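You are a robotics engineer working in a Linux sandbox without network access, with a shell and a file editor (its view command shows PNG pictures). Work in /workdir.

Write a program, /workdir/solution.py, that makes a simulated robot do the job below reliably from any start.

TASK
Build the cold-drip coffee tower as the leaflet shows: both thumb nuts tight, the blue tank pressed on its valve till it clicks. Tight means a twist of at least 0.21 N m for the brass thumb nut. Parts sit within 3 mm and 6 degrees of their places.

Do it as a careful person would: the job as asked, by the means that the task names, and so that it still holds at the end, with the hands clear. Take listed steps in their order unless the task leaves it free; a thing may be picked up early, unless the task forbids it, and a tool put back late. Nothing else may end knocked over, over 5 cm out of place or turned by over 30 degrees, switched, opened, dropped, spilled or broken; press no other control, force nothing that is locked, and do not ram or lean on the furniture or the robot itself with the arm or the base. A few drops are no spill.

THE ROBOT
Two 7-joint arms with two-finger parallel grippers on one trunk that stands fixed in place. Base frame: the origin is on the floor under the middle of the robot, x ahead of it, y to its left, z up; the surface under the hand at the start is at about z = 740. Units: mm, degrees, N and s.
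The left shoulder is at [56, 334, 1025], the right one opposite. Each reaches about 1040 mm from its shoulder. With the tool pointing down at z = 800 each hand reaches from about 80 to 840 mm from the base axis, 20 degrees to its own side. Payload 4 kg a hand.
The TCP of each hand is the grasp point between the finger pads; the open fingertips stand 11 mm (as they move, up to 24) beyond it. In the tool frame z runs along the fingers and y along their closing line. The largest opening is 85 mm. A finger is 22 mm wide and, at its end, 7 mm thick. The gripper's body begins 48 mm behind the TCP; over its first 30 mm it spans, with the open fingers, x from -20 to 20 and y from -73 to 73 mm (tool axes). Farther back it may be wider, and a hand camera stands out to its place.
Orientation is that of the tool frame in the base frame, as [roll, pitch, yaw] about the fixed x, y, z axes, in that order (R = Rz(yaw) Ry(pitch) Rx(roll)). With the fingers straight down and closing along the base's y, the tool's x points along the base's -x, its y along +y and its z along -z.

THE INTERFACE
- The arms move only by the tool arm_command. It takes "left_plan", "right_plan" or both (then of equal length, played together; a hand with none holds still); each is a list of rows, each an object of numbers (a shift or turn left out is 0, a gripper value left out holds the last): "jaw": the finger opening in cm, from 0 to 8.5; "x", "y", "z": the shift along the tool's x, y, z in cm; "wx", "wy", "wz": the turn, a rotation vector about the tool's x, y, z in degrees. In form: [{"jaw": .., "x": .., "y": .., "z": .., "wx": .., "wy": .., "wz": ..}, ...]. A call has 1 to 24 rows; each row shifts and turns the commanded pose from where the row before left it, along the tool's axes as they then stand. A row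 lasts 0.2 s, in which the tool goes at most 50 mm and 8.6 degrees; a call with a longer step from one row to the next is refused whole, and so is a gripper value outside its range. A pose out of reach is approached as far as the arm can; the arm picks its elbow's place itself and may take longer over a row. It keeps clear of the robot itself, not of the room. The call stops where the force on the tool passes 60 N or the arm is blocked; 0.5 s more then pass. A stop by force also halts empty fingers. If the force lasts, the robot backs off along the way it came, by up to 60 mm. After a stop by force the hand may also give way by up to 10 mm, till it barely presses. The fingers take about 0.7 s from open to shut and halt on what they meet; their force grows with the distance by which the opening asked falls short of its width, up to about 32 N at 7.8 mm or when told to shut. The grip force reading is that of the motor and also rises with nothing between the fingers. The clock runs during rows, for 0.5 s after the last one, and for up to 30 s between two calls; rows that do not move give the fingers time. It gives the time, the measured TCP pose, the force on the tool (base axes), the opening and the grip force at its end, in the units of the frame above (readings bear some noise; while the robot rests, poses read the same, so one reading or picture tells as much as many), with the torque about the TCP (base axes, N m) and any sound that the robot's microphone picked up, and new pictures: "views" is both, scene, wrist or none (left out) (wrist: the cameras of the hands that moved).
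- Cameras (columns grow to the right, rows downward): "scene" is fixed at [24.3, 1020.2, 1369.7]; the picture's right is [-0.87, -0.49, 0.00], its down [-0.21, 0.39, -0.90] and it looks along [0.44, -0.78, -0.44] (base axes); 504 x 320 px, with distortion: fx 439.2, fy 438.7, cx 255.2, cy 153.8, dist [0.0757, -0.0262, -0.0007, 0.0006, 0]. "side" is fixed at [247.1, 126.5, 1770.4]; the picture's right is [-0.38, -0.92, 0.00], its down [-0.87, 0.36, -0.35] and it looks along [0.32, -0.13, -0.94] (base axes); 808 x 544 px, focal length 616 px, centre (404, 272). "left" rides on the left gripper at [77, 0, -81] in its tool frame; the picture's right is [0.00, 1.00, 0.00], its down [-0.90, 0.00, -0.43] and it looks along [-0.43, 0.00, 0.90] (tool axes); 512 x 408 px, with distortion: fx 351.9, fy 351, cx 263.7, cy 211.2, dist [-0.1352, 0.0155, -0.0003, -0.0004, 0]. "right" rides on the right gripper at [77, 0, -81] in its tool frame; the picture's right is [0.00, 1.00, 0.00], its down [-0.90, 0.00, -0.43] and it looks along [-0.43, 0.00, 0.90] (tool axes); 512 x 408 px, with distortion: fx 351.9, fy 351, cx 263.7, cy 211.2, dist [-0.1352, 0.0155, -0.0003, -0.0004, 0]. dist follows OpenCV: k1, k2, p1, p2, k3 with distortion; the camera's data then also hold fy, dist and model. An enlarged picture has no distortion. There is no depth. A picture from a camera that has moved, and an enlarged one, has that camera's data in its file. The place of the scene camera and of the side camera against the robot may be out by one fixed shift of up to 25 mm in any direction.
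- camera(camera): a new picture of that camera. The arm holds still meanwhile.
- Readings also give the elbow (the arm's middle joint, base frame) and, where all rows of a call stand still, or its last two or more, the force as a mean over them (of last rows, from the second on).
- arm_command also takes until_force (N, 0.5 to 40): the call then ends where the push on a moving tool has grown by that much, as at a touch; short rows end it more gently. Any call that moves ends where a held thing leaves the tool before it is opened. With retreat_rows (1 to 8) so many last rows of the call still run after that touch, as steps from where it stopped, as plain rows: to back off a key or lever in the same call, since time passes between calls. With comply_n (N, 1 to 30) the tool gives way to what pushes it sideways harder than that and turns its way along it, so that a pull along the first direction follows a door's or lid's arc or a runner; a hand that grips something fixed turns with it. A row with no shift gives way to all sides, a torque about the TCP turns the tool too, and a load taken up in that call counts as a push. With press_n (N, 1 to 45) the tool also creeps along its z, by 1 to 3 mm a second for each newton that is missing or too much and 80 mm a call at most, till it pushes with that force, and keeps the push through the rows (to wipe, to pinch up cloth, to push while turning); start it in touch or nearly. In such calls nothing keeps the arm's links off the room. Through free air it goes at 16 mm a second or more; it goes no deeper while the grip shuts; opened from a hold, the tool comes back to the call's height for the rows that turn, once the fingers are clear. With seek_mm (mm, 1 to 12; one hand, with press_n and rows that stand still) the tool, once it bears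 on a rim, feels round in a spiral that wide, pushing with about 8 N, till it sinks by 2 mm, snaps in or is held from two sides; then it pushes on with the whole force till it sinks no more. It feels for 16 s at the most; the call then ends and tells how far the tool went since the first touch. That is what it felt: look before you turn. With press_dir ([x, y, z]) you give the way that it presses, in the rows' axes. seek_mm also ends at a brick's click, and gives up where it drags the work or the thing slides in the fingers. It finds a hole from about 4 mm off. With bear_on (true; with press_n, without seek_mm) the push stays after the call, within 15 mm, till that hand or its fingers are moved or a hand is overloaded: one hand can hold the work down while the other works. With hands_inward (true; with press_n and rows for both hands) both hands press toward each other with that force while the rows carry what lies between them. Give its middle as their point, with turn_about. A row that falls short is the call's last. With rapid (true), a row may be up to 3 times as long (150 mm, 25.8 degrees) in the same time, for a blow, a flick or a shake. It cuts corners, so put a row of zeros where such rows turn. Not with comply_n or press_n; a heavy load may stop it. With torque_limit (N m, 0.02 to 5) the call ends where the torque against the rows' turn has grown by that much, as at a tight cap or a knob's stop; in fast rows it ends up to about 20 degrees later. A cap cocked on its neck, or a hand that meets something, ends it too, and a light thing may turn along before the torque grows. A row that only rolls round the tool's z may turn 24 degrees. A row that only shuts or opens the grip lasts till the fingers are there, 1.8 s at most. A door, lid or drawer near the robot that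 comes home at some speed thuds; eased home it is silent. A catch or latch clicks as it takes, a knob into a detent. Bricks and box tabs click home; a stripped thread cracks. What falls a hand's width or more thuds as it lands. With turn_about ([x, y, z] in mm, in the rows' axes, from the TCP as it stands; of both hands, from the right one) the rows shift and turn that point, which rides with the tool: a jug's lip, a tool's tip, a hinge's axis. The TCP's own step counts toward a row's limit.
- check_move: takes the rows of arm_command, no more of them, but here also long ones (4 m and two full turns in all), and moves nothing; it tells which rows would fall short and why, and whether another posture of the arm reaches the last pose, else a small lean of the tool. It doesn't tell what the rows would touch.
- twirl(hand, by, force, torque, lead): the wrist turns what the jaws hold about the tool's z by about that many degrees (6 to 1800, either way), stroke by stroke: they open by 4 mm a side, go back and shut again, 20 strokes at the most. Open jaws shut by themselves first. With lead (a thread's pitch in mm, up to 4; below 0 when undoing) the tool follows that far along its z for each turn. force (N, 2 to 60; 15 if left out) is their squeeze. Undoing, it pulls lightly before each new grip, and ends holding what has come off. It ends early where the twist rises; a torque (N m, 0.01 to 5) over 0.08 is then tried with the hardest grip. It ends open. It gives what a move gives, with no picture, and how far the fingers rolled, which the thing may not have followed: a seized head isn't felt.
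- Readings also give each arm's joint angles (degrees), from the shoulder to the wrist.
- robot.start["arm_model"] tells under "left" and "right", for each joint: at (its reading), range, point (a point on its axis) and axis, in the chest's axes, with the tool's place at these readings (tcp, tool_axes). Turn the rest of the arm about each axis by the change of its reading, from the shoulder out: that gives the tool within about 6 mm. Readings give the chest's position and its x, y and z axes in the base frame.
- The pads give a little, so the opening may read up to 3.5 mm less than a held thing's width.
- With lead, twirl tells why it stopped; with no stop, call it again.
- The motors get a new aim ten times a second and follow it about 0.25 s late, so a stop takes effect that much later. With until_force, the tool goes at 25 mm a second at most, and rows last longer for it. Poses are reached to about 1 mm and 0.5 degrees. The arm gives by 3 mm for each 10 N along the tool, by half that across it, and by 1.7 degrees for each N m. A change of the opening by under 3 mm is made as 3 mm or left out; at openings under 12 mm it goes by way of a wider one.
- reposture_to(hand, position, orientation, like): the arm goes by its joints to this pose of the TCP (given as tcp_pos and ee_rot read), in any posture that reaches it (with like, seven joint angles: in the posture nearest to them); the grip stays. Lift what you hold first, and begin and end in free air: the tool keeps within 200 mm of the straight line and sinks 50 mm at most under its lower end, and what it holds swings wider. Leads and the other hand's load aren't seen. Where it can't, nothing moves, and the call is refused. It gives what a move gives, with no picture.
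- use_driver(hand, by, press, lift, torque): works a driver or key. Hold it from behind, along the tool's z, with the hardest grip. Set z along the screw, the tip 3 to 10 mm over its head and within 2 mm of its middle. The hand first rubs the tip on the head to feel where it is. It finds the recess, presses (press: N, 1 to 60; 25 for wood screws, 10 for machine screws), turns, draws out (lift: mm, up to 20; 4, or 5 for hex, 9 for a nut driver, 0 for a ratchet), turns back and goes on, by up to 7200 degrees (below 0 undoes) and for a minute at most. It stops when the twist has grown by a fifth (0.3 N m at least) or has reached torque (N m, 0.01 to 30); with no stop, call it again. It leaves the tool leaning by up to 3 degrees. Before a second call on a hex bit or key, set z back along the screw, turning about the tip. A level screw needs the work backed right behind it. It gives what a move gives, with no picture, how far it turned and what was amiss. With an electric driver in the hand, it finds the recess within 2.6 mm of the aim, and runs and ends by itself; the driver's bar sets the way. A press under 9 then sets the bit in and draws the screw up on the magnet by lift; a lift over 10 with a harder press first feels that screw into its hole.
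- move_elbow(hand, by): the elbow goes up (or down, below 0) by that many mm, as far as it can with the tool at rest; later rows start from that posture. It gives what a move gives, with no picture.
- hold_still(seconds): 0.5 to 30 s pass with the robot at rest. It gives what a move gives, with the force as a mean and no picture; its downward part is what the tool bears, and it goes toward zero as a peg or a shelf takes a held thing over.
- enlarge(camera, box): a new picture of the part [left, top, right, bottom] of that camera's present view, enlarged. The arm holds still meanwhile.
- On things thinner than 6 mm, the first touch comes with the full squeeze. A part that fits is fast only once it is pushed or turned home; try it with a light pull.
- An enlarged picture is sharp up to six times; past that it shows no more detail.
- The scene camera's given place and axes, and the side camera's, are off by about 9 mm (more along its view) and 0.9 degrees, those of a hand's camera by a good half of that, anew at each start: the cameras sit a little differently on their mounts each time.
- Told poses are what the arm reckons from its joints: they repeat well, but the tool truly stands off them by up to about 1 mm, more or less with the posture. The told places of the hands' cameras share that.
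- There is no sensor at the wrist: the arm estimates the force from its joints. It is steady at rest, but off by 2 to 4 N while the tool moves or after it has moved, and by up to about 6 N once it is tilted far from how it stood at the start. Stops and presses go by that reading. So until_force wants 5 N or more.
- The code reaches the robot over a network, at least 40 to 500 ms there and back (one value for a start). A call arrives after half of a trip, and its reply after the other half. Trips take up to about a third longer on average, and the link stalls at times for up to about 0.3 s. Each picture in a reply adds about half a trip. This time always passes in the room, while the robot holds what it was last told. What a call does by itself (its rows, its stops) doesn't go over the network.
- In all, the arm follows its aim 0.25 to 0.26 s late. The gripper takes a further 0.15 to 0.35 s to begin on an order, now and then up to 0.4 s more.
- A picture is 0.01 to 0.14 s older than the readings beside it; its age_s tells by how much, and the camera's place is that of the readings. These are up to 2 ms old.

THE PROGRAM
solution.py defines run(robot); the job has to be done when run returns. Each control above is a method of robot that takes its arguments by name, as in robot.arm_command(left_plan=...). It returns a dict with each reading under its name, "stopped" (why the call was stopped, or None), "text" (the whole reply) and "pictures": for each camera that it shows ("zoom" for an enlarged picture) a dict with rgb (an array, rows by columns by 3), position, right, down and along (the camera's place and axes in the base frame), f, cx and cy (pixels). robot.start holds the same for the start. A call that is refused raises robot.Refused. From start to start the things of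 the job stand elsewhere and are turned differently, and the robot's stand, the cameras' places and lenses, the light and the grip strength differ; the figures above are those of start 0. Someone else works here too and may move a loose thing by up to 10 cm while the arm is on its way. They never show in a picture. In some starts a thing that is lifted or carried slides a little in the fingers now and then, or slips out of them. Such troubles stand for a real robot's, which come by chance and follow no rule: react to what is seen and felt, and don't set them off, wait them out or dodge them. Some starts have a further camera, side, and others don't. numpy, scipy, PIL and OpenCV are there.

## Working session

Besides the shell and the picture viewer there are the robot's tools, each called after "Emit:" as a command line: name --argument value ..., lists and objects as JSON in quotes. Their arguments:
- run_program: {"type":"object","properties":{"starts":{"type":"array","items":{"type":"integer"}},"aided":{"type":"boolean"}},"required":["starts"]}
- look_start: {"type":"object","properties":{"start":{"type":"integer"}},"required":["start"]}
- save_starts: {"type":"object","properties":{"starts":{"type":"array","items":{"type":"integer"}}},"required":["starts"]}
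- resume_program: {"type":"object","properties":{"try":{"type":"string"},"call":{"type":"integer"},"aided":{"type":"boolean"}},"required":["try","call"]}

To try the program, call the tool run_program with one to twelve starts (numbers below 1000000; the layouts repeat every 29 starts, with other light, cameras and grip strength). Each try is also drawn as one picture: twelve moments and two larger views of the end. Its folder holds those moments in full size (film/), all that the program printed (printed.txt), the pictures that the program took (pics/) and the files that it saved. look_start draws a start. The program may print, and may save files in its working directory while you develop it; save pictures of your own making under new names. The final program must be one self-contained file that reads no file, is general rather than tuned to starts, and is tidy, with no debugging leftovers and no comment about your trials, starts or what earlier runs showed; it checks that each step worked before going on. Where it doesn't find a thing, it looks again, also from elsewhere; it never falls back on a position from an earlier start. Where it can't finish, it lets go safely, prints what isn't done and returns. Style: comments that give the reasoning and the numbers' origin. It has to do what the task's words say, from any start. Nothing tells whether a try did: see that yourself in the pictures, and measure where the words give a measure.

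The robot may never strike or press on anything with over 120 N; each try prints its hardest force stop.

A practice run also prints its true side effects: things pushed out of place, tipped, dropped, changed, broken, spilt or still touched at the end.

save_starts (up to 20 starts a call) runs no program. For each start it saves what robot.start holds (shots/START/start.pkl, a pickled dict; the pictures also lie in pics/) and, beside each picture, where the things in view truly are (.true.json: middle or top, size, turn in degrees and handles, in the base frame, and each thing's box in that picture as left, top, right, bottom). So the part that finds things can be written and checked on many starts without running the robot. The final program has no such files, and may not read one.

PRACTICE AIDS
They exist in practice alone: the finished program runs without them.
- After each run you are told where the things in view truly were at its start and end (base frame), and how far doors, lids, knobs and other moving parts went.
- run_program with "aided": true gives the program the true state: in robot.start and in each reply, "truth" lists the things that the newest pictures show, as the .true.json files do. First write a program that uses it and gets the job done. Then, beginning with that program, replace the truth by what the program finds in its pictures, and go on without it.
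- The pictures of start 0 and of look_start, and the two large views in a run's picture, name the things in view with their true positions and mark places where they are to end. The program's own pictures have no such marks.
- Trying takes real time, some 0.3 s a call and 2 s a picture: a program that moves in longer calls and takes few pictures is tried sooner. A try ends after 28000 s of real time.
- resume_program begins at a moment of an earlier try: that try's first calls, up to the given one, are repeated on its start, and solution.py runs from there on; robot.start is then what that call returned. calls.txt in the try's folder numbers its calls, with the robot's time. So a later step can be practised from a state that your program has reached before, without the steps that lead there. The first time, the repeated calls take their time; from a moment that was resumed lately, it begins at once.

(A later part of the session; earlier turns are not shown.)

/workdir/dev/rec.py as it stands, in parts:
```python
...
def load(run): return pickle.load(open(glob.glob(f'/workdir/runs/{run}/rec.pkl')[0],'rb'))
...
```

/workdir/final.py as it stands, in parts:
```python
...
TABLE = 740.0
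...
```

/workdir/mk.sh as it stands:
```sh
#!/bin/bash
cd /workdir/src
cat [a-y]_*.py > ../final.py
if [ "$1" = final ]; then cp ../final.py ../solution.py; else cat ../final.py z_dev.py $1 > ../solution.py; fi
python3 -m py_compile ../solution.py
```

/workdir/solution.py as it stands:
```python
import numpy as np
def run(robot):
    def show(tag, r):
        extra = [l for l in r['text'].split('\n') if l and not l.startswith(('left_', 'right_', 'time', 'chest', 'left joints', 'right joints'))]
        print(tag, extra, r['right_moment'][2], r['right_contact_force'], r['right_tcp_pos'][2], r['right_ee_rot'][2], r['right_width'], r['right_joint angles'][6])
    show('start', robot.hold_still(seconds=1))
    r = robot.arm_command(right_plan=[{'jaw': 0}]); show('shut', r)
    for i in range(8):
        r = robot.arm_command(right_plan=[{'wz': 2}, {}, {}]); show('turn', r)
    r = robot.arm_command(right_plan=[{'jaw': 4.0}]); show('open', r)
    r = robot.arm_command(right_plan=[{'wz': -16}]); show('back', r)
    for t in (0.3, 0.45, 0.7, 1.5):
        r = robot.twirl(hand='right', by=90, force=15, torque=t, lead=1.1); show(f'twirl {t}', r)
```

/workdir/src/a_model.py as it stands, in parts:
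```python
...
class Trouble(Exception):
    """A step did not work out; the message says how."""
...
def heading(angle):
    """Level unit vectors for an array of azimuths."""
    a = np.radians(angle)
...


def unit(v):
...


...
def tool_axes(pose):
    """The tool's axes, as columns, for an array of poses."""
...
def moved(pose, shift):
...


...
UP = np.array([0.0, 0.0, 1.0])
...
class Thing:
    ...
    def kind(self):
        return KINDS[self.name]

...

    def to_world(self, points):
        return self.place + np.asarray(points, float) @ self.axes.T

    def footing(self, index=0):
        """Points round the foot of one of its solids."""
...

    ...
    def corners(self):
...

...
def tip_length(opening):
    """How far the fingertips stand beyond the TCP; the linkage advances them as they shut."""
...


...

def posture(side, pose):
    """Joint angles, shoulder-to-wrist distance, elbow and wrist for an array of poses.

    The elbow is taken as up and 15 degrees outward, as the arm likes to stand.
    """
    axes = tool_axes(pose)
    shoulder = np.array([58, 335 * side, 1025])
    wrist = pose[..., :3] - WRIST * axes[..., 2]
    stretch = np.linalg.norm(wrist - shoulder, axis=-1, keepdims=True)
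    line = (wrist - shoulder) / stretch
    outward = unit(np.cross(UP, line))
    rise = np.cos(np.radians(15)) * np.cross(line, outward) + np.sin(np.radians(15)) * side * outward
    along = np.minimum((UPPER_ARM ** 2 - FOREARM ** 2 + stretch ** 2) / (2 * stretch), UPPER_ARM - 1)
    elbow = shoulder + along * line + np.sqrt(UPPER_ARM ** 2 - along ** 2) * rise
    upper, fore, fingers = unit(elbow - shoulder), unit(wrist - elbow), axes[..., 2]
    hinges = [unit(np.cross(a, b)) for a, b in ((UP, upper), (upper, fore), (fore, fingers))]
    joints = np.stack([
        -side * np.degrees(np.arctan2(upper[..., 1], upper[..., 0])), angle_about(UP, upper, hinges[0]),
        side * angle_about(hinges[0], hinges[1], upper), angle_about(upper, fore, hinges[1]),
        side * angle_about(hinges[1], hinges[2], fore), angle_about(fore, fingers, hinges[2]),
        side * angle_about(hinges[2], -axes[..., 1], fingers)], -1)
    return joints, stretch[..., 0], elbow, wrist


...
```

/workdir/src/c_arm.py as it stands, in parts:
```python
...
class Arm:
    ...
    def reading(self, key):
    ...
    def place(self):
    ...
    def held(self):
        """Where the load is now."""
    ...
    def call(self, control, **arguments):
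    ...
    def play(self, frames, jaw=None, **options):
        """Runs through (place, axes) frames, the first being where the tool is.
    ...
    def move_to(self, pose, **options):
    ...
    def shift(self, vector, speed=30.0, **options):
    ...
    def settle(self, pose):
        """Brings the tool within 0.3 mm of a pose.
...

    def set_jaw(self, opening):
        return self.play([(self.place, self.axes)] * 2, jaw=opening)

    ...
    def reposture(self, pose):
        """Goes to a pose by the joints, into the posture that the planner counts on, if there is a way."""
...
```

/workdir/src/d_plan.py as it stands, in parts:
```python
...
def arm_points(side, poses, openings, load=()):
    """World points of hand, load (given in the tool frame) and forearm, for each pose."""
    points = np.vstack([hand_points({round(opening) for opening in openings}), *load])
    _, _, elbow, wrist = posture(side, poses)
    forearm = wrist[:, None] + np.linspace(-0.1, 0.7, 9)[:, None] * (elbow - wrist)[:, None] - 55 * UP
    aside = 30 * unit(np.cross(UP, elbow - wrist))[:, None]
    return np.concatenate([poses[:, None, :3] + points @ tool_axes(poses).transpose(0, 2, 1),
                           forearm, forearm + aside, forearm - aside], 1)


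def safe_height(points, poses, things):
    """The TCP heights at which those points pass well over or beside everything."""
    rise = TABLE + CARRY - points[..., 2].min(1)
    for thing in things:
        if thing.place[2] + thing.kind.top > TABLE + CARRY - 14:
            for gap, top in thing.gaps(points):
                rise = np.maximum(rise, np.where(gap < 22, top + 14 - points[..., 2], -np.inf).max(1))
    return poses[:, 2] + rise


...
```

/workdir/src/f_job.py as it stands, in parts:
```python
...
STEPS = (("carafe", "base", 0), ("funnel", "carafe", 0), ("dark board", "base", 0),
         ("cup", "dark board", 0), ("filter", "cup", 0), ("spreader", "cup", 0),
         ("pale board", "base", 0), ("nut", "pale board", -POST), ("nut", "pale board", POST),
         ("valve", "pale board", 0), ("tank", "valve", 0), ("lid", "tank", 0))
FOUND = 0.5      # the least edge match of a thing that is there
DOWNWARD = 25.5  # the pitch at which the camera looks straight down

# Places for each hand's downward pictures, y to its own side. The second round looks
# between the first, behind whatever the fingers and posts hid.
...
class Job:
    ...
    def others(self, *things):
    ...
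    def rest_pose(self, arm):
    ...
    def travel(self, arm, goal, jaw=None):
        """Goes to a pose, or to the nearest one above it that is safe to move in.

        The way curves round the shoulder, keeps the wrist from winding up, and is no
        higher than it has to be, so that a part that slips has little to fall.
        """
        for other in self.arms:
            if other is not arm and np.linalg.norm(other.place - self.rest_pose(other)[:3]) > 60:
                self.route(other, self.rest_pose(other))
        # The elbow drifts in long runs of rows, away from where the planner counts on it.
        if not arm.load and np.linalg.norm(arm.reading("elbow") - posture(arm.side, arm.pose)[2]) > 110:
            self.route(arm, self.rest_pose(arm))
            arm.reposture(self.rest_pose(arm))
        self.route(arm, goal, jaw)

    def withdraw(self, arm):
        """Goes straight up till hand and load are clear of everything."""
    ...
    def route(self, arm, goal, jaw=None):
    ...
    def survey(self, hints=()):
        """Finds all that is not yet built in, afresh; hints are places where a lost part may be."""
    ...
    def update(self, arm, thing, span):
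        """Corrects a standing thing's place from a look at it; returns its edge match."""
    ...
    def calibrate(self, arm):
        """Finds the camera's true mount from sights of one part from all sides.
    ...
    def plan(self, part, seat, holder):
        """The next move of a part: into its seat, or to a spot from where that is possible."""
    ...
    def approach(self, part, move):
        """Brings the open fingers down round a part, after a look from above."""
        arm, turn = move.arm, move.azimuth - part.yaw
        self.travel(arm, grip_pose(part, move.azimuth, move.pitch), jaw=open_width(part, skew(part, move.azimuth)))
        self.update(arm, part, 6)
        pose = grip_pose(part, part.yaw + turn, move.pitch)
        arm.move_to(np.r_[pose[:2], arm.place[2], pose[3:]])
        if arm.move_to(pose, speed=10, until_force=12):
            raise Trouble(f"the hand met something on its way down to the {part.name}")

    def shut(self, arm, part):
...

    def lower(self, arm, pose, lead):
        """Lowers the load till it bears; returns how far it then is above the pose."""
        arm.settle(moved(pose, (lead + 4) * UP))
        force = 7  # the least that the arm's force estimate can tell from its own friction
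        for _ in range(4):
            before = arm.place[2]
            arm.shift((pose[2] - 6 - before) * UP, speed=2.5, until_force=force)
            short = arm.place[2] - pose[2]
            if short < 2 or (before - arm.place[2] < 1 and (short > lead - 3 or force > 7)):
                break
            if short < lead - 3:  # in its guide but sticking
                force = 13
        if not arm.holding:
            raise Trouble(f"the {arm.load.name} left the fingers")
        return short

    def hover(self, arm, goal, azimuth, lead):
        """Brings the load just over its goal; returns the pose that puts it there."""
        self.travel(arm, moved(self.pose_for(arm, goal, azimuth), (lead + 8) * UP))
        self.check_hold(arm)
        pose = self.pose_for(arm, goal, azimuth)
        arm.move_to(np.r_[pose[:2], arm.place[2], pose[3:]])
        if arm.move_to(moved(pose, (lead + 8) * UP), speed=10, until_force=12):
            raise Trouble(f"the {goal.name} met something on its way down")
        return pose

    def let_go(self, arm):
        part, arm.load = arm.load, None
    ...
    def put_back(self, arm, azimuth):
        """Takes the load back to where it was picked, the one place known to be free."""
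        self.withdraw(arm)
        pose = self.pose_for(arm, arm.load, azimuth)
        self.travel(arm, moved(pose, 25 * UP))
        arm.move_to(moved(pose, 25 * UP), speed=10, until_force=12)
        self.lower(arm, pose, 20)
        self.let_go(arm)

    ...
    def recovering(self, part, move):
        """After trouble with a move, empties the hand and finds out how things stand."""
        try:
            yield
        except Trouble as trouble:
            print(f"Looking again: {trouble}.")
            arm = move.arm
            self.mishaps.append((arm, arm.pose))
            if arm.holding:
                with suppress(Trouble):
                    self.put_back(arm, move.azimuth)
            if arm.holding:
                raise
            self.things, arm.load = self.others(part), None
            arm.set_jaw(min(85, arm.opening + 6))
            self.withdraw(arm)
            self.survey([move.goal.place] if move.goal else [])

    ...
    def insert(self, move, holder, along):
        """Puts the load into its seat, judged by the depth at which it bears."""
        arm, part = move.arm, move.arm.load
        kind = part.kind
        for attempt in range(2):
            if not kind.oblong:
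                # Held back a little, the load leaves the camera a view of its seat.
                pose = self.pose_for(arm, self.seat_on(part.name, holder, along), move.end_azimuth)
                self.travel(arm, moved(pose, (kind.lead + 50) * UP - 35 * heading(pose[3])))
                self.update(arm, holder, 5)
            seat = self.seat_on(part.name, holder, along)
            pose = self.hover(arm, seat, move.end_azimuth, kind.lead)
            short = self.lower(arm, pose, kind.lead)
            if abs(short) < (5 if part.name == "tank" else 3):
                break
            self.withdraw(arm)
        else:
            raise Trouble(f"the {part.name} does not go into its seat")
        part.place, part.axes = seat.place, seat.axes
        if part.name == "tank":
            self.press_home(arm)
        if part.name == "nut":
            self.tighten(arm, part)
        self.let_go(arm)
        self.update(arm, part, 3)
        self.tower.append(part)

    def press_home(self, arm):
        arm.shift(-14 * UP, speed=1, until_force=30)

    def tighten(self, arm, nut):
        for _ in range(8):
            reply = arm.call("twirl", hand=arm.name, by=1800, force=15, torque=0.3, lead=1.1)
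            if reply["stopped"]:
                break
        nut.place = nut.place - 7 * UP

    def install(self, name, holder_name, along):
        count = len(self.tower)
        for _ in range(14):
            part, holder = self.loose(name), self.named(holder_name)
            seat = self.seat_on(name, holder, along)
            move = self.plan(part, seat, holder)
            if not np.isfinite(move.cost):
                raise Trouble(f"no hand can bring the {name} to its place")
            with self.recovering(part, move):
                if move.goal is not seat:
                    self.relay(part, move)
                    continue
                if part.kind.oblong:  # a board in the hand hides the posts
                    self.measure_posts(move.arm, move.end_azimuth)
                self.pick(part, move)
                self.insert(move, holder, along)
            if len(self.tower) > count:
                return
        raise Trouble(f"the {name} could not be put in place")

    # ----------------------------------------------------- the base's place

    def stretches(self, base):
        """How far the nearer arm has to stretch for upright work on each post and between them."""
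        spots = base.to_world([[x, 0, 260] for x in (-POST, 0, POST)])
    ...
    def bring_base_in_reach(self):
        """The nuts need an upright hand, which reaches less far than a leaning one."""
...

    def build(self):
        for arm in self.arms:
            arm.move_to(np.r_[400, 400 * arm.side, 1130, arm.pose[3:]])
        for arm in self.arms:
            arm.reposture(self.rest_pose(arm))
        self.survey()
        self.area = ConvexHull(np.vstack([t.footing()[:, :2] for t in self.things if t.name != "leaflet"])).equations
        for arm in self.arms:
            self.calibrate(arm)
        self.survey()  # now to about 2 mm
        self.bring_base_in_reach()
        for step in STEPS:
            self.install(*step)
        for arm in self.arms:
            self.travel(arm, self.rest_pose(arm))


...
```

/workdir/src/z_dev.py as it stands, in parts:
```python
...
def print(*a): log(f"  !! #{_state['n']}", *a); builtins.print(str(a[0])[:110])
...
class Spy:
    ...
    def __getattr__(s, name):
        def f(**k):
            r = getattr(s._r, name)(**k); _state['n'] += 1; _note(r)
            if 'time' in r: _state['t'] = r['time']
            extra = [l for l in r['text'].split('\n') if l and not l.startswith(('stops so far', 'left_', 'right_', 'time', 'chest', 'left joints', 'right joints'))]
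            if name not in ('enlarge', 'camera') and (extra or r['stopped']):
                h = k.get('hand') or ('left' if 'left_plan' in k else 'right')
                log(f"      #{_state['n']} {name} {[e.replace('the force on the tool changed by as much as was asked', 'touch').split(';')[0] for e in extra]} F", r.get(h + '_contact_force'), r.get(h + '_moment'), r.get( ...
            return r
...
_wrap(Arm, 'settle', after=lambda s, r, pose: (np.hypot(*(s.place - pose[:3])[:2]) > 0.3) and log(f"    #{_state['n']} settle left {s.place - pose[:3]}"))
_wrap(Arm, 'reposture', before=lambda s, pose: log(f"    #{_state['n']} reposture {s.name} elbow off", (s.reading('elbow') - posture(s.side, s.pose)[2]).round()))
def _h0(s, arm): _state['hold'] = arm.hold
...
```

```bash
cd /workdir; python3 - <<'E'
p='src/a_model.py'; s=open(p).read()
s=s.replace('''def posture(side, pose):
    """Joint angles, shoulder-to-wrist distance, elbow and wrist for an array of poses.

    The elbow is taken as up and 15 degrees outward, as the arm likes to stand.
    """''','''def posture(side, pose, swivel=15):
    """Joint angles, shoulder-to-wrist distance, elbow and wrist for an array of poses.

    The elbow is taken as up and swivelled outward by some degrees, as the arm likes to stand.
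    """''')
s=s.replace("np.cos(np.radians(15)) * np.cross(line, outward) + np.sin(np.radians(15)) * side * outward","np.cos(np.radians(swivel)) * np.cross(line, outward) + np.sin(np.radians(swivel)) * side * outward")
open(p,'w').write(s)

p='src/d_plan.py'; s=open(p).read()
old=s[s.index("    _, _, elbow, wrist = posture(side, poses)"):s.index("def safe_height")]
new='''    points = [poses[:, None, :3] + points @ tool_axes(poses).transpose(0, 2, 1)]
    for swivel in (10, 45):  # the arm picks its elbow's place itself
        _, _, elbow, wrist = posture(side, poses, swivel)
        forearm = wrist[:, None] + np.linspace(-0.1, 0.7, 9)[:, None] * (elbow - wrist)[:, None] - 55 * UP
        aside = 30 * unit(np.cross(UP, elbow - wrist))[:, None]
        points += [forearm, forearm + aside, forearm - aside]
    return np.hstack(points)


'''
s=s.replace(old,new)
open(p,'w').write(s)

p='src/f_job.py'; s=open(p).read()
s=s.replace('''        # The elbow drifts in long runs of rows, away from where the planner counts on it.
        if not arm.load and np.linalg.norm(arm.reading("elbow") - posture(arm.side, arm.pose)[2]) > 110:
            self.route(arm, self.rest_pose(arm))
            arm.reposture(self.rest_pose(arm))
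        self.route(arm, goal, jaw)
''','''        # The joints drift in long runs of rows, away from where the planner counts on them.
        joints, _, elbow, _ = posture(arm.side, arm.pose)
        if not arm.load and (np.linalg.norm(arm.reading("elbow") - elbow) > 110
                             or abs(arm.reading("joint angles") - joints).max() > 90):
            self.route(arm, self.rest_pose(arm))
            arm.reposture(self.rest_pose(arm))
        self.route(arm, goal, jaw)
        sag = posture(arm.side, arm.pose)[2][2] - arm.reading("elbow")[2]
        if sag > 60:
            arm.call("move_elbow", hand=arm.name, by=float(sag))
''')
old=s[s.index("        part.place, part.axes = seat.place, seat.axes\n        if part.name"):s.index("    def install(")]
new='''        if part.name == "nut":
            self.tighten(arm)
            seat.place -= THREAD * UP
        part.place, part.axes = seat.place, seat.axes
        self.let_go(arm)
        if part.name != "nut":
            self.update(arm, part, 3)
            if np.linalg.norm(part.place - seat.place) > 2.8:
                raise Trouble(f"the {part.name} is not in its seat")
        if part.name == "tank":
            self.press_home(arm, part)
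        self.tower.append(part)

    def press_home(self, arm, tank):
        """Presses the tank down by its rim till it clicks.

        That takes over 20 N, at which it would slide in a grip. Opened to 47 mm, the
        fingertips' low edges bear on two opposite points of the rim, so the push is straight.
        """
        pose = arm.pose
        x, _, z = tool_axes(pose).T
        pose[:3] = tank.to_world(UP * tank.kind.top) + 11 * (pose[4] > 2) * x - tip_length(47) * z
        for force in (32, 40, 40):
            if not arm.clicked:
                arm.move_to(np.r_[pose[:2], arm.place[2], pose[3:]], jaw=47)
                arm.settle(moved(pose, 4 * UP))
                arm.shift(-24 * UP, speed=1.5, until_force=force)  # 12 mm of it are the arm's give
                self.withdraw(arm)
        if not arm.clicked:
            raise Trouble("the tank does not click")

    def tighten(self, arm):
        """Runs a nut down its thread till the wrist feels well over the 0.21 N m asked for."""
        def twirl(by, torque, lead):
            return arm.call("twirl", hand=arm.name, by=by, force=15, torque=torque, lead=lead)

        turns = 0.0  # of the fingers, which need about six for the whole thread
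        while turns < 10:
            # If they roll on and on, the nut is down and they are too weak for 0.3 N m.
            reply = twirl(1800, 0.3, THREAD / 6.4) if turns < 6.5 else twirl(360, 0.25, 0.05)
            turns += max(reply["fingers rolled"] / 360, 0.1)
            if reply["stopped"]:
                break
        if turns < 4.5 or "torque asked for" not in str(reply["stopped"]):
            for _ in range(5):
                if twirl(-1800, None, -THREAD / 6.4)["stopped"]:
                    break
            raise Trouble("the nut does not run down its thread")
        twirl(20, 0.4, 0.05)  # a margin for the wrist's own friction, up to 0.1 N m

'''
s=s.replace(old,new)
s=s.replace('''DOWNWARD = 25.5  # the pitch at which the camera looks straight down
''','''DOWNWARD = 25.5  # the pitch at which the camera looks straight down
THREAD = 7.0     # a nut's way from the post's tip down onto the board
''')
open(p,'w').write(s)
E
grep -n "seat.place\b" src/f_job.py
```

```text
476:            seat.place -= THREAD * UP
477:        part.place, part.axes = seat.place, seat.axes
481:            if np.linalg.norm(part.place - seat.place) > 2.8:
```

```bash
cd /workdir; python3 - <<'E'
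p='src/f_job.py'; s=open(p).read()
s=s.replace("twirl(-1800, None, -THREAD / 6.4)","twirl(-1800, 1, -THREAD / 6.4)")
old=s[s.index("    def lower(self"):s.index("    def hover(")]
new='''    def lower(self, arm, pose, lead):
        """Lowers the load till it bears; returns how far it then is above the pose."""
        force = 7  # the least that the arm's force estimate can tell from its own friction
        for _ in range(4):
            before = arm.place[2]
            stopped = arm.shift((pose[2] - 6 - before) * UP, speed=2.5, until_force=force)
            short = arm.place[2] - pose[2]
            if short < 2 or "blocked" in str(stopped) or (before - arm.place[2] < 1 and (short > lead - 3 or force > 7)):
                break
            if short < lead - 3:  # in its guide but sticking
                force = 13
        if not arm.holding:
            raise Trouble(f"the {arm.load.name} left the fingers")
        return short

'''
s=s.replace(old,new)
s=s.replace('''            raise Trouble(f"the {goal.name} met something on its way down")
        return pose
''','''            raise Trouble(f"the {goal.name} met something on its way down")
        arm.settle(moved(pose, (lead + 4) * UP))
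        return pose
''')
s=s.replace('''        arm.move_to(moved(pose, 25 * UP), speed=10, until_force=12)
        self.lower(arm, pose, 20)
''','''        arm.move_to(np.r_[pose[:2], arm.place[2], pose[3:]])
        arm.move_to(moved(pose, 25 * UP), speed=10, until_force=12)
        self.lower(arm, pose, 20)
''')
s=s.replace('''            short = self.lower(arm, pose, kind.lead)
            if abs(short) < (5 if part.name == "tank" else 3):
                break
''','''            short = self.lower(arm, pose, kind.lead)
            if short > 3:
                arm.seek()
                short = self.lower(arm, pose, kind.lead)
            if abs(short) < 3:
                break
''')
old=s[s.index("    def build(self):"):]
new='''    # ------------------------------------------------------- the whole job

    def prepare(self):
        for arm in self.arms:
            arm.shift(max(0, 1130 - arm.place[2]) * UP)
            arm.move_to(np.r_[400, 400 * arm.side, 1130, arm.pose[3:]])
        for arm in self.arms:
            arm.reposture(self.rest_pose(arm))
        self.survey()
        if self.area is None:
            self.area = ConvexHull(np.vstack([t.footing()[:, :2] for t in self.things if t.name != "leaflet"])).equations
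        if not all(arm.mount.any() for arm in self.arms):
            for arm in self.arms:
                self.calibrate(arm)
            self.survey()  # now to about 2 mm

    def clear_hands(self):
        """Sets down what a hand still holds, straight below it, and takes both hands away."""
        for arm in self.arms:
            with suppress(Trouble):
                if arm.holding:
                    arm.shift((TABLE - 6 - arm.held().corners()[:, 2].min()) * UP, speed=4, until_force=8)
                    self.let_go(arm)
            arm.load = None
            with suppress(Trouble):
                self.route(arm, self.rest_pose(arm))

    def build(self):
        """Starts afresh from the step it had reached, a few times, if it cannot go on."""
        for _ in range(4):
            try:
                self.prepare()
                if not self.tower:
                    self.bring_base_in_reach()
                for step in STEPS[len(self.tower):]:
                    self.install(*step)
                return
            except Trouble as trouble:
                print(f"Starting afresh: {trouble}.")
            finally:
                self.clear_hands()


def run(robot):
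    job = Job(robot)
    job.build()
    left = [step[0] for step in STEPS[len(job.tower):]]
    print(f"Not done: {', '.join(left)}." if left else "The tower stands, with both nuts tight and the tank clicked home.")
'''
s=s.replace(old,new)
open(p,'w').write(s)
p='src/c_arm.py'; s=open(p).read()
s=s.replace('''    def set_jaw(self''','''    def seek(self):
        """Feels round for the hole that the load has just missed, pressing straight down."""
        self.play([(self.place, self.axes)] * 2, press_n=10, seek_mm=4, press_dir=(-UP @ self.axes).tolist())

    def set_jaw(self''')
open(p,'w').write(s)
E
cat > dev/x_seek.py <<'E'
# aims 3 mm off at the first attempt, to try the feeling round
_rng = np.random.default_rng(1); _seen = set()
_hover = Job.hover
def hover(self, arm, goal, azimuth, lead):
    key = (goal.name, len(self.tower))
    if goal.place[2] > TABLE + 5 and key not in _seen:
        _seen.add(key); goal = replace(goal, place=goal.place + 2.8 * heading(_rng.uniform(0, 360)))
    return _hover(self, arm, goal, azimuth, lead)
Job.hover = hover
E
sed -i "s/_wrap(Arm, 'reposture'/_wrap(Arm, 'seek', before=lambda s: _state.update(p=s.place), after=lambda s, r: log('  seek moved', s.place - _state['p'], s.readings['text'].split(chr(10))[0][:200], s.readings['stopped']))\n_wrap(Arm, 'reposture'/" src/z_dev.py
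python3 - <<'E'
p='/workdir/src/z_dev.py'; s=open(p).read()
s=s.replace("if name not in ('enlarge', 'camera') and (extra or r['stopped']):","extra = [l for l in extra if not l.startswith('hardest press')]\n            if name == 'move_elbow': extra.append(f\"by {k['by']:.0f}\")\n            if name not in ('enlarge', 'camera') and (extra or r['stopped']):")
open(p,'w').write(s)
E
./mk.sh ../dev/x_seek.py
```

```text
(no output)
```

Emit:
run_program --starts '[0,35]' --aided true

```text
start 0: the program ran to its end; ended at 1297 s after 534 calls; force stops 0; side effects: none; picture: runs/024_start0/film.png
truly, at the start (base frame, mm): tower base middle [585.0, -19.0, 849.0], turned -89.0 degrees; clear carafe middle [386.0, 224.0, 770.0], turned 93.0 degrees; black funnel middle [513.0, 252.0, 748.0], turned -127.0 degrees; dark shelf board middle [451.0, 26.0, 746.0], turned -74.0 degrees; amber grounds cup middle [502.0, 366.0, 767.0], turned -151.0 degrees; mesh filter middle [719.0, -11.0, 761.0], turned 171.0 degrees; white drip spreader middle [644.0, 321.0, 747.0], turned 113.0 degrees; pale shelf board middle [487.0, -417.0, 746.0], turned -23.0 degrees; steel drip valve middle [562.0, -254.0, 761.0], turned 50.0 degrees; wooden tank lid middle [760.0, -216.0, 752.0], turned 39.0 degrees; brass thumb nut middle [351.0, -22.0, 747.0], turned -124.0 degrees; brass thumb nut middle [417.0, -168.0, 747.0], turned 177.0 degrees; blue water tank middle [670.0, 173.0, 773.0], turned -41.0 degrees
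truly, at the end (base frame, mm): tower base middle [588.0, -17.0, 849.0], turned -86.0 degrees; clear carafe middle [587.0, -17.0, 792.0], turned 71.0 degrees; black funnel middle [588.0, -17.0, 822.0], turned -140.0 degrees; dark shelf board middle [588.0, -17.0, 858.0], turned -86.0 degrees; amber grounds cup middle [589.0, -16.0, 869.0], turned 175.0 degrees; mesh filter middle [589.0, -16.0, 866.0], turned -165.0 degrees; white drip spreader middle [590.0, -16.0, 896.0], turned 86.0 degrees; pale shelf board middle [589.0, -17.0, 942.0], turned 94.0 degrees; steel drip valve middle [588.0, -16.0, 947.0], turned 76.0 degrees; wooden tank lid middle [587.0, -16.0, 1023.0], turned 66.0 degrees; brass thumb nut middle [584.0, 53.0, 955.0], turned -97.0 degrees; brass thumb nut middle [593.0, -87.0, 955.0], turned 125.0 degrees; blue water tank middle [588.0, -16.0, 985.0], turned -49.0 degrees
Looking again: the carafe is not where it should be.
Looking again: the left arm stopped on its way up: stopped in row 1 (left hand): the held thing left the tool;
The tower stands, with both nuts tight and the tank clicked home.

start 35: the program ran to its end; ended at 2396 s after 1155 calls; force stops 0; side effects: none; picture: runs/024_start35/film.png
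truly, at the start (base frame, mm): tower base middle [648.0, -9.0, 849.0], turned -152.0 degrees; clear carafe middle [487.0, 72.0, 770.0], turned -180.0 degrees; black funnel middle [470.0, 248.0, 748.0], turned 84.0 degrees; dark shelf board middle [572.0, 210.0, 746.0], turned -101.0 degrees; amber grounds cup middle [405.0, 60.0, 767.0], turned 96.0 degrees; mesh filter middle [701.0, 210.0, 761.0], turned -84.0 degrees; white drip spreader middle [713.0, 295.0, 747.0], turned -145.0 degrees; pale shelf board middle [548.0, -226.0, 746.0], turned -146.0 degrees; steel drip valve middle [632.0, -353.0, 761.0], turned -74.0 degrees; wooden tank lid middle [472.0, -83.0, 752.0], turned -75.0 degrees; brass thumb nut middle [391.0, -5.0, 747.0], turned -75.0 degrees; brass thumb nut middle [378.0, -78.0, 747.0], turned 99.0 degrees; blue water tank middle [460.0, -373.0, 773.0], turned -121.0 degrees
truly, at the end (base frame, mm): tower base middle [619.0, 39.0, 849.0], turned -121.0 degrees; clear carafe middle [618.0, 39.0, 792.0], turned 166.0 degrees; black funnel middle [618.0, 39.0, 822.0], turned 46.0 degrees; dark shelf board middle [619.0, 40.0, 858.0], turned -121.0 degrees; amber grounds cup middle [618.0, 41.0, 869.0], turned 70.0 degrees; mesh filter middle [618.0, 41.0, 866.0], turned -132.0 degrees; white drip spreader middle [618.0, 41.0, 896.0], turned 146.0 degrees; pale shelf board middle [618.0, 39.0, 942.0], turned -120.0 degrees; steel drip valve middle [619.0, 39.0, 947.0], turned -52.0 degrees; wooden tank lid middle [472.0, -83.0, 752.0], turned -75.0 degrees; brass thumb nut middle [654.0, 99.0, 955.0], turned -13.0 degrees; brass thumb nut middle [583.0, -21.0, 955.0], turned 21.0 degrees; blue water tank middle [619.0, 39.0, 985.0], turned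 -133.0 degrees
Looking again: the nut is not where it should be.
Looking again: the right arm stopped on its way up: stopped in row 1 (right hand): the held thing left the too
Looking again: the valve is not where it should be.
Looking again: the left arm stopped on its way up: stopped in row 3 (left hand): the held thing left the tool;
Looking again: the valve is not where it should be.
Looking again: the valve is not where it should be.
Looking again: the valve is not where it should be.
Looking again: the tank did not meet the table.
Starting afresh: the tank cannot be found.
Starting afresh: the tank cannot be found.
Starting afresh: the tank cannot be found.
Starting afresh: the tank cannot be found.
Not done: tank, lid.
```

```bash
cd /workdir; grep -E "==|seek|lower|twirl|snap|move_elbow|!!|insert m" runs/024_start0/log.txt | sed 's/ F \[.*//' | cut -c1-190; echo; awk '/install \(.valve/{p=1} p' runs/024_start35/log.txt | grep -v "route\|settle" | sed 's/ F \[.*//' | cut -c1-160 | head -70
```

```text
== #83 t=160.1 install ('carafe', 'base', 0)
  !! #86 Looking again: the carafe is not where it should be.
      #109 move_elbow ['left hand out of reach, approached as far as the arm can: row 1', 'by 106']
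      #114 move_elbow ['by 94']
    #131 fit base insert m=1.40 d=[-0.6  0.7  0. ] a=0.13 err [-0.1  0.9  0. ] tilt 0 dyaw 0.3
  #143 lower short 0.4 lateral [ 1.6 -0. ]
    #146 fit carafe insert m=1.60 d=[-0.8  0.3  0. ] err [0.1 1.2 0. ] tilt 0
== #146 t=286.2 install ('funnel', 'carafe', 0)
    #162 fit carafe insert m=1.52 d=[-0.4  0.4  0. ] err [-0.3  1.6  0. ] tilt 0
  #173 lower short 7.9 lateral [ 1.2 -0.2]
  seek moved [-4.5 -0.8 -7.8] time: 331.2 stopped in row 1 (left hand): it sank and bears again, or is held from two sides; the commanded pose is now the measured one
  #175 lower short 0.2 lateral [-3.2 -1.1]
    #178 fit funnel insert m=2.41 d=[-0.1 -2.3  0. ] err [-0.4  0.3  0. ] tilt 0
== #178 t=334.9 install ('dark board', 'base', 0)
  #205 lower short 84.2 lateral [-0.3 -0.4]
  seek moved [ -2.3  -1.1 -80.3] time: 388.4 None
  #207 lower short 0.5 lateral [-2.2 -1.4]
    #210 fit dark board insert m=1.51 d=[-0.5  1.   0. ] a=0.68 err [0.3 0.8 0. ] tilt 0 dyaw -0.2
== #210 t=392.0 install ('cup', 'dark board', 0)
    #229 fit dark board insert m=1.45 d=[-0.6  0.9  0. ] a=-0.45 err [-0.3  1.6  0. ] tilt 0 dyaw -0.7
  #242 lower short 19.7 lateral [-1. -0.]
  seek moved [ -0.8   1.4 -20.2] time: 443.5 stopped in row 1 (left hand): it sank and bears again, or is held from two sides; the commanded pose is now the measured one
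  #244 lower short -0.5 lateral [-1.9  1.4]
    #247 fit cup insert m=1.67 d=[1.2 0.6 0. ] err [-1.1  1.2  0. ] tilt 0
== #247 t=447.2 install ('filter', 'cup', 0)
    #261 fit cup insert m=2.10 d=[ 1.2 -0.6  0. ] err [0.2 0.6 0. ] tilt 0
  #274 lower short 0.6 lateral [ 0.8 -0.6]
    #277 fit filter insert m=1.04 d=[-2.5  0.6  0. ] err [0.6 0.1 0.5] tilt 0
== #277 t=491.7 install ('spreader', 'cup', 0)
    #294 fit cup insert m=1.51 d=[-4.   0.4  0. ] err [-0.8  1.   0. ] tilt 0
  #303 lower short -0.1 lateral [ 1.4 -0.5]
    #306 fit spreader insert m=2.42 d=[-0.8  0.5  0. ] err [-0.6  0.5  0.5] tilt 0
== #306 t=532.9 install ('pale board', 'base', 0)
  #329 lower short 22.2 lateral [0.1 0.3]
  seek moved [ -0.6   2.7 -22.1] time: 576.1 stopped in row 1 (right hand): it sank and bears again, or is held from two sides; the commanded pose is now the measured one
  #331 lower short 0.1 lateral [-0.6  2.9]
    #334 fit pale board insert m=1.80 d=[0.9 0.1 0. ] a=-0.15 err [ 0.2 -0.   0. ] tilt 0 dyaw -0.2
== #334 t=579.5 install ('nut', 'pale board', -70.0)
    #352 fit pale board insert m=1.55 d=[ 0.2 -0.5  0. ] a=0.15 err [ 0.4 -0.5  0. ] tilt 0 dyaw -0.1
  #362 lower short 3.0 lateral [0.4 0.5]
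  seek moved [ 1.1 -1.8 -2.8] time: 624.6 stopped in row 1 (right hand): it sank and bears again, or is held from two sides; the commanded pose is now the measured one
  #364 lower short 0.2 lateral [ 1.5 -1.3]
      #365 twirl ['fingers rolled: 890.0', 'strokes: 6']
      #366 twirl ['fingers rolled: 720.0', 'strokes: 5']
      #367 twirl ['fingers rolled: 553.0', 'strokes: 6', 'stopped: the twist at the wrist rose to the torque asked for']
      #368 twirl ['fingers rolled: 1.0', 'strokes: 2', 'stopped: the twist at the wrist rose to the torque asked for']
== #370 t=827.4 install ('nut', 'pale board', 70.0)
    #384 fit pale board insert m=1.61 d=[-1.5  1.2  0. ] a=0.45 err [-0.1  0.7  0. ] tilt 0 dyaw -0.6
  #393 lower short 3.4 lateral [-0.4 -0.3]
  seek moved [ 3.   3.3 -3.4] time: 877.7 None
  #395 lower short 0.0 lateral [2.6 3. ]
      #396 twirl ['fingers rolled: 910.0', 'strokes: 6']
      #397 twirl ['fingers rolled: 710.0', 'strokes: 5']
      #398 twirl ['fingers rolled: 503.0', 'strokes: 8', 'stopped: the twist at the wrist rose to the torque asked for']
      #399 twirl ['fingers rolled: 20.0', 'strokes: 1']
== #401 t=1082.3 install ('valve', 'pale board', 0)
    #421 fit pale board insert m=1.46 d=[4.2 1.4 0. ] a=2.50 err [0.1 0.2 0. ] tilt 0 dyaw -0.1
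  #433 lower short 0.0 lateral [-1.4  0.6]
    #436 fit valve insert m=1.47 d=[1.  0.5 0. ] err [ 1.2 -0.4  0. ] tilt 0
== #436 t=1129.8 install ('tank', 'valve', 0)
    #450 fit valve insert m=1.52 d=[-1.4  0.4  0. ] err [-0.3  0.1  0. ] tilt 0
  #463 lower short 16.0 lateral [ 0.2 -0.3]
  seek moved [  0.5   3.8 -14.7] time: 1172.5 stopped in row 1 (left hand): it sank and bears again, or is held from two sides; the commanded pose is now the measured one
  #465 lower short 1.3 lateral [0.5 3.6]
    #468 fit tank insert m=1.13 d=[-0.2  0.3  0. ] err [-1.5  1.4 -1. ] tilt 0
      #472 arm_command ['heard: snap']
== #473 t=1186.5 install ('lid', 'tank', 0)
  !! #474 Looking again: the left arm stopped on its way up: stopped in row 1 (left hand): the held thing left the tool; the commanded pose is now the measured one.
    #517 fit tank insert m=2.06 d=[ 1.4 -1.   0. ] err [0.9 0.4 0. ] tilt 0
  #526 lower short 3.4 lateral [0.4 0.6]
  seek moved [-2.3  4.8 -4.4] time: 1287.9 None
  #528 lower short -1.0 lateral [-1.4  5.5]
    #531 fit lid insert m=1.88 d=[-1.5  0.4  0. ] err [ 1.5 -0.1  0. ] tilt 0
  !! #534 The tower stands, with both nuts tight and the tank clicked home.

== #435 t=1108.2 install ('valve', 'pale board', 0)
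  plan valve at [ 631. -352.] right pitch 12 az 15->37 cost 4.6 
    #438 fit valve approach m=1.43 d=[ 1.1 -1.   0. ] err [ 0.3 -0.3  0. ] tilt 0
    #441 fit valve pick m=1.48 d=[0.1 0.1 0. ] err [ 0.4 -0.2  0. ] tilt 0
    #450 fit valve pick m=1.16 d=[ 0.  -0.4  0. ] err [ 0.4 -0.6  0. ] tilt 0
    #454 fit pale board insert m=1.68 d=[-0.6 -1.9  0. ] a=0.00 err [-0.1 -0.4  0. ] tilt 0 dyaw -0.6
    #456 hold valve m=1.16/1.16 d=[0. 0. 0.] a=[0. 0. 0.] err [ 0.3 -0.  -0.5] tilt 0
      #461 arm_command ['stopped in row 7 (right hand): touch']
  #462 lower short 0.2 lateral [-1.  -0.3]
    #465 fit valve insert m=1.43 d=[1.2 0.3 0. ] err [ 0.1 -0.1  0. ] tilt 0
== #465 t=1150.0 install ('tank', 'valve', 0)
  plan tank at [ 460. -373.] right pitch 12 az 45->37 cost 5.9 
    #468 fit tank approach m=1.78 d=[ 0.3 -0.2  0. ] err [ 0.1 -0.   0. ] tilt 0
    #471 fit tank pick m=1.62 d=[-0.1 -0.4  0. ] err [ 0.  -0.4  0. ] tilt 0
    #475 fit tank pick m=1.49 d=[ 0.2 -0.2  0. ] err [ 0.3 -0.7  0. ] tilt 0
    #479 fit valve insert m=1.63 d=[-0.1 -0.4  0. ] err [-0.1 -0.5  0. ] tilt 0
    #481 hold tank m=1.48/1.49 d=[0. 0. 0.] a=[0. 0. 0.] err [-0.5 -0.1  0.5] tilt 0
      #488 arm_command ['stopped in row 6 (right hand): touch']
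      #489 arm_command ['stopped in row 4 (right hand): touch']
  #489 lower short 15.5 lateral [-0.4 -0.5]
      #490 arm_command ['the right tool went since the first touch: [0.3, 1.3, -14.5]', 'stopped in row 1 (right hand): it sank and bears again, or is held from
  seek moved [  0.5   1.9 -14.6] time: 1185.3 stopped in row 1 (right hand): it sank and bears again, or is held from two sides; the commanded pose is now the m
      #491 arm_command ['stopped in row 3 (right hand): touch']
  #491 lower short 0.8 lateral [-0.2  1.4]
    #494 fit tank insert m=1.41 d=[-0.7 -1.3  0. ] err [-0.7  0.1 -1. ] tilt 0
      #503 arm_command ['heard: snap']
      #504 arm_command ['stopped in row 1 (right hand): the held thing left the tool']
  !! #504 Looking again: the right arm stopped on its way up: stopped in row 1 (right hand): the held thing left the tool; the commanded pose is now the measure
    #509 reposture left elbow off [ 26. -69.   5.]
    #520 reposture right elbow off [24. 64.  6.]
    #533 reposture left elbow off [ 24. -67.   6.]
    #546 reposture right elbow off [23. 65.  6.]
  #560 inspect tank at [619.  39. 952.] m=1.78 tilt 0 low 211.9 err [0.8 1.1 0. ] tilt 0
  survey #560 worst [('base', np.float64(2.2)), ('tank', np.float64(1.5))] tube [array([ 450., -329.])]
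  plan tank at [619.  40.] left pitch 5 az -38->-31 cost 3.4 
    #562 fit tank approach m=1.84 d=[-0.4  0.1  0. ] err [0.5 1.3 0. ] tilt 0
    #565 fit tank pick m=1.68 d=[-0.3 -0.1  0. ] err [0.1 1.2 0. ] tilt 0
    #574 fit tank pick m=1.74 d=[0.9 0.5 0. ] err [1.  1.7 0. ] tilt 0
    #578 fit valve insert m=0.35 d=[2.7 1.3 0. ] err [ 34.6 -15.2 -66. ] tilt 0
  !! #578 Looking again: the valve is not where it should be.
      #582 arm_command ['stopped in row 13 (left hand): touch']
  #582 lower short 0.2 lateral [ 0.3 -0.3]
    #608 reposture left elbow off [ 29. -77.   5.]
    #621 reposture right elbow off [32. 82.  5.]
  #635 inspect tank at [619.  38. 952.] m=1.56 tilt 0 low 212.0 err [0.6 1.6 0.1] tilt 0
  survey #635 worst [('base', np.float64(2.2)), ('tank', np.float64(2.0))] tube [array([ 450., -329.])]
  plan tank at [620.  41.] left pitch 5 az -52->-53 cost 3.6 
    #637 fit tank approach m=1.95 d=[-0.5 -0.2  0. ] err [0.3 1.5 0.1] tilt 0
    #640 fit tank pick m=1.75 d=[-0.3 -0.2  0. ] err [-0.   1.4  0.1] tilt 0
    #646 fit tank pick m=1.42 d=[0.6 0.5 0. ] err [0.6 1.9 0.1] tilt 1
      #648 arm_command ['stopped in row 3 (left hand): the held thing left the tool']
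  !! #648 Looking again: the left arm stopped on its way up: stopped in row 3 (left hand): the held thing left the tool; the commanded pose is now the measured 
    #672 reposture left elbow off [ 27. -73.   5.]
    #685 reposture right elbow off [33. 84.  5.]
  #699 inspect tank at [619.  38. 952.] m=1.67 tilt 0 low 212.0 err [1.6 1.3 0.1] tilt 0
  survey #699 worst [('base', np.float64(2.2)), ('tank', np.float64(2.2))] tube [array([ 450., -329.])]
  plan tank at [620.  40.] left pitch 5 az -8->-8 cost 3.7 
    #701 fit tank approach m=1.90 d=[-0.8  0.1  0. ] err [0.9 1.5 0.1] tilt 0
    #704 fit tank pick m=1.83 d=[0.1 0.1 0. ] err [0.9 1.5 0.1] tilt 0
    #712 fit tank pick m=1.34 d=[-0.1  0.9  0. ] err [-0.1  1.4  0.1] tilt 1
    #716 fit valve insert m=0.37 d=[4.6 1.3 0. ] err [ 39.6  -1.2 -67. ] tilt 1
  !! #716 Looking again: the valve is not where it should be.
      #720 arm_command ['stopped in row 13 (left hand): touch']
  #720 lower short 0.3 lateral [0.2 0.1]
    #746 reposture left elbow off [ 32. -82.   5.]
    #759 reposture right elbow off [33. 84.  5.]
  #773 inspect tank at [619.  38. 952.] m=1.62 tilt 0 low 212.1 err [1.1 1.9 0.3] tilt 0
  survey #773 worst [('base', np.float64(2.2)), ('tank', np.float64(2.2))] tube [array([ 450., -329.])]
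  plan tank at [619.  41.] left pitch 5 az -75->14 cost 4.4 
    #775 fit tank approach m=1.87 d=[-0.9  0.   0. ] err [0.4 1.8 0.3] tilt 0
```

```bash
cd /workdir; grep -h "snap" runs/024*/log.txt | cut -c1-200; python3 - <<'E'
p='src/f_job.py'; s=open(p).read()
old=s[s.index('        if part.name == "nut":\n            self.tighten(arm)'):s.index("    def tighten(")]
new='''        if part.name == "nut":
            self.tighten(arm)
            part.place = seat.place - THREAD * UP
            self.tower.append(part)
            self.let_go(arm)
            return
        part.place, part.axes = seat.place, seat.axes
        self.let_go(arm)
        self.update(arm, part, 3)
        if not part.is_at(seat):
            raise Trouble(f"the {part.name} is not in its seat")
        if part.name == "tank":
            self.press_home(arm, part)
        self.tower.append(part)

    def press_home(self, arm, tank):
        """Presses the tank down by its rim till it clicks.

        That takes over 20 N, at which it would slide in a grip. Opened to 47 mm, the
        fingertips' low edges bear on two opposite points of the rim, so the push is straight.
        """
        pose = arm.pose
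        x, _, z = tool_axes(pose).T
        pose[:3] = tank.to_world(UP * tank.kind.top) + 11 * (pose[4] > 2) * x - tip_length(47) * z
        for force, depth in ((32, 22), (40, 28), (40, 34)):  # most of the depth is the arm's give
            if not arm.clicked:
                arm.move_to(np.r_[pose[:2], arm.place[2], pose[3:]], jaw=47)
                arm.settle(moved(pose, 4 * UP))
                arm.shift(-depth * UP, speed=1.5, until_force=force)
                # Leaving the rim counts as losing a held thing, which stops the first rise.
                if arm.shift((depth + 10) * UP, speed=8):
                    arm.shift(15 * UP)
        if not arm.clicked:
            raise Trouble("the tank does not click")

'''
s=s.replace(old,new)
s=s.replace("                self.update(arm, holder, 5)\n","                self.update(arm, holder, 7)\n")
s=s.replace("            self.things, arm.load = self.others(part), None\n","            self.things, arm.load = self.things if part in self.tower else self.others(part), None\n")
s=s.replace('''            move = self.plan(part, seat, holder)
            if not np.isfinite''','''            if part.is_at(seat) and name not in ("nut", "tank"):
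                self.tower.append(part)
                return
            move = self.plan(part, seat, holder)
            if not np.isfinite''')
open(p,'w').write(s)
p='src/a_model.py'; s=open(p).read()
s=s.replace('''    def to_world(self, points):
        return self.place + np.asarray''','''    def is_at(self, seat):
        """Whether it is in a seat; on the seat's rim it would be, or seem, 3 mm or more away."""
        return not self.fallen and np.linalg.norm(self.place - seat.place) < 2.8

    def to_world(self, points):
        return self.place + np.asarray''')
open(p,'w').write(s)
E
./mk.sh
cat > dev/t16.py <<'E'
from rec import *
for run in ('021_start0','022_start7','022_start40'):
    R=load(run)
    print(run, [(r['n'],r['name'][:3],r['truth']['tilt'],round(float(r['label'][2]),1) if 'label' in r else None) for r in R['inspect']])
E
cd dev; python3 t16.py
```

```text
      #472 arm_command ['heard: snap'] F [-3.9, 1.3, 21.5] [-0.42, 0.26, -0.1] [593.3, -24.8, 1039.1] 44.5
      #503 arm_command ['heard: snap'] F [-2.0, -0.4, 14.8] [0.12, -0.01, -0.26] [624.5, 41.8, 1034.6] 45.4
021_start0 [(117, 'val', 57, None), (147, 'val', 127, None), (186, 'val', 127, None), (221, 'val', 57, None), (255, 'val', 0, None), (295, 'nut', 90, None), (329, 'nut', 180, None), (554, 'tan', 90, None), (591, 'tan', 0, None), (631, 'tan', 90, None), (669, 'tan', 179, None)]
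022_start7 [(104, 'val', 57, 0.7), (141, 'val', 127, 0.6), (172, 'val', 57, 0.7), (202, 'val', 0, 1.2), (234, 'nut', 90, 1.1), (265, 'nut', 180, 1.0), (301, 'nut', 90, 0.9), (333, 'nut', 0, 1.6), (367, 'tan', 90, 1.3), (428, 'tan', 90, 1.4), (469, 'tan', 0, 1.7), (506, 'tan', 90, 1.0), (545, 'tan', 180, 1.7), (574, 'tan', 90, 1.3), (605, 'tan', 0, 1.7), (641, 'fil', 0, 0.8), (680, 'fil', 0, 0.8), (718, 'fil', 0, 0.9), (759, 'fil', 0, 0.9), (807, 'fil', 0, 0.9), (844, 'fil', 107, 0.9), (882, 'fil', 0, 0.8), (912, 'cup', 90, 1.3), (945, 'cup', 76, 1.3), (1025, 'cup', 90, 0.3), (1078, 'cup', 90, 1.3), (1104, 'cup', 90, 1.2), (1139, 'cup', 180, 1.5), (1171, 'cup', 90, 1.0), (1211, 'cup', 0, 1.6), (1250, 'car', 90, 1.5), (1282, 'car', 90, 1.4), (1310, 'car', 90, 1.4), (1341, 'car', 90, 1.5), (1366, 'car', 90, 1.6), (1408, 'car', 0, 1.4), (1441, 'car', 90, 1.5), (1513, 'car', 90, 0.1), (1567, 'car', 90, 0.1), (1620, 'car', 90, 0.2), (1674, 'car', 90, 0.1), (1727, 'car', 90, 0.2), (1782, 'car', 90, 0.2), (1876, 'lid', 0, 1.2), (1882, 'car', 90, None), (1916, 'lid', 180, 1.3), (1950, 'lid', 151, 1.0), (2018, 'car', 90, None), (2024, 'car', 90, None), (2032, 'lid', 151, 0.6), (2087, 'lid', 151, 0.6), (2093, 'car', 90, None), (2148, 'lid', 151, 0.6), (2154, 'car', 90, None), (2215, 'car', 90, None), (2221, 'car', 90, None), (2229, 'lid', 151, 1.1), (2288, 'lid', 151, 0.6), (2294, 'car', 90, None), (2327, 'fun', 0, 2.2), (2366, 'fun', 0, 2.0), (2401, 'fun', 0, 1.8), (2431, 'fun', 0, 2.0), (2464, 'fun', 0, 1.8), (2497, 'fun', 0, 1.8), (2584, 'spr', 0, 2.2), (2591, 'car', 90, None), (2599, 'lid', 151, None), (2608, 'lid', 151, None)]
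022_start40 [(112, 'val', 57, 0.7), (177, 'val', 57, 0.7), (245, 'val', 57, 0.7), (310, 'val', 57, 0.7), (375, 'val', 57, 0.8), (439, 'val', 57, 0.7), (507, 'val', 57, 0.8), (538, 'val', 0, 1.2), (572, 'nut', 90, 1.0), (608, 'nut', 180, 1.0), (637, 'nut', 90, 1.1), (672, 'nut', 0, 1.6), (710, 'tan', 90, 1.5), (745, 'tan', 90, 1.5), (774, 'tan', 90, 1.4), (806, 'tan', 90, 1.5), (838, 'tan', 90, 1.4), (869, 'tan', 90, 1.5), (903, 'tan', 90, 1.4), (941, 'tan', 0, 1.7), (975, 'fil', 107, 0.9), (1007, 'fil', 0, 1.0), (1038, 'cup', 90, 1.2), (1067, 'cup', 90, 1.3), (1096, 'cup', 90, 1.4), (1130, 'cup', 90, 1.4), (1162, 'cup', 90, 1.1), (1194, 'cup', 90, 1.4), (1227, 'cup', 90, 1.1), (1259, 'cup', 0, 1.6), (1299, 'car', 90, 1.5), (1337, 'car', 180, 1.4), (1371, 'car', 90, 1.7), (1403, 'car', 0, 1.5), (1432, 'lid', 0, 1.2), (1466, 'lid', 0, 1.3), (1497, 'lid', 0, 1.2), (1532, 'lid', 0, 1.2), (1564, 'lid', 0, 1.3), (1596, 'lid', 0, 1.3), (1634, 'fun', 0, 2.2), (1665, 'fun', 0, 2.2), (1695, 'fun', 0, 2.0), (1724, 'fun', 0, 2.0), (1753, 'fun', 0, 2.2), (1780, 'fun', 0, 2.0), (1844, 'spr', 0, 2.3), (1879, 'spr', 6, 1.9), (1915, 'spr', 0, 1.8), (1949, 'spr', 6, 2.1), (1988, 'spr', 0, 2.0), (2038, 'spr', 0, 2.2)]
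```

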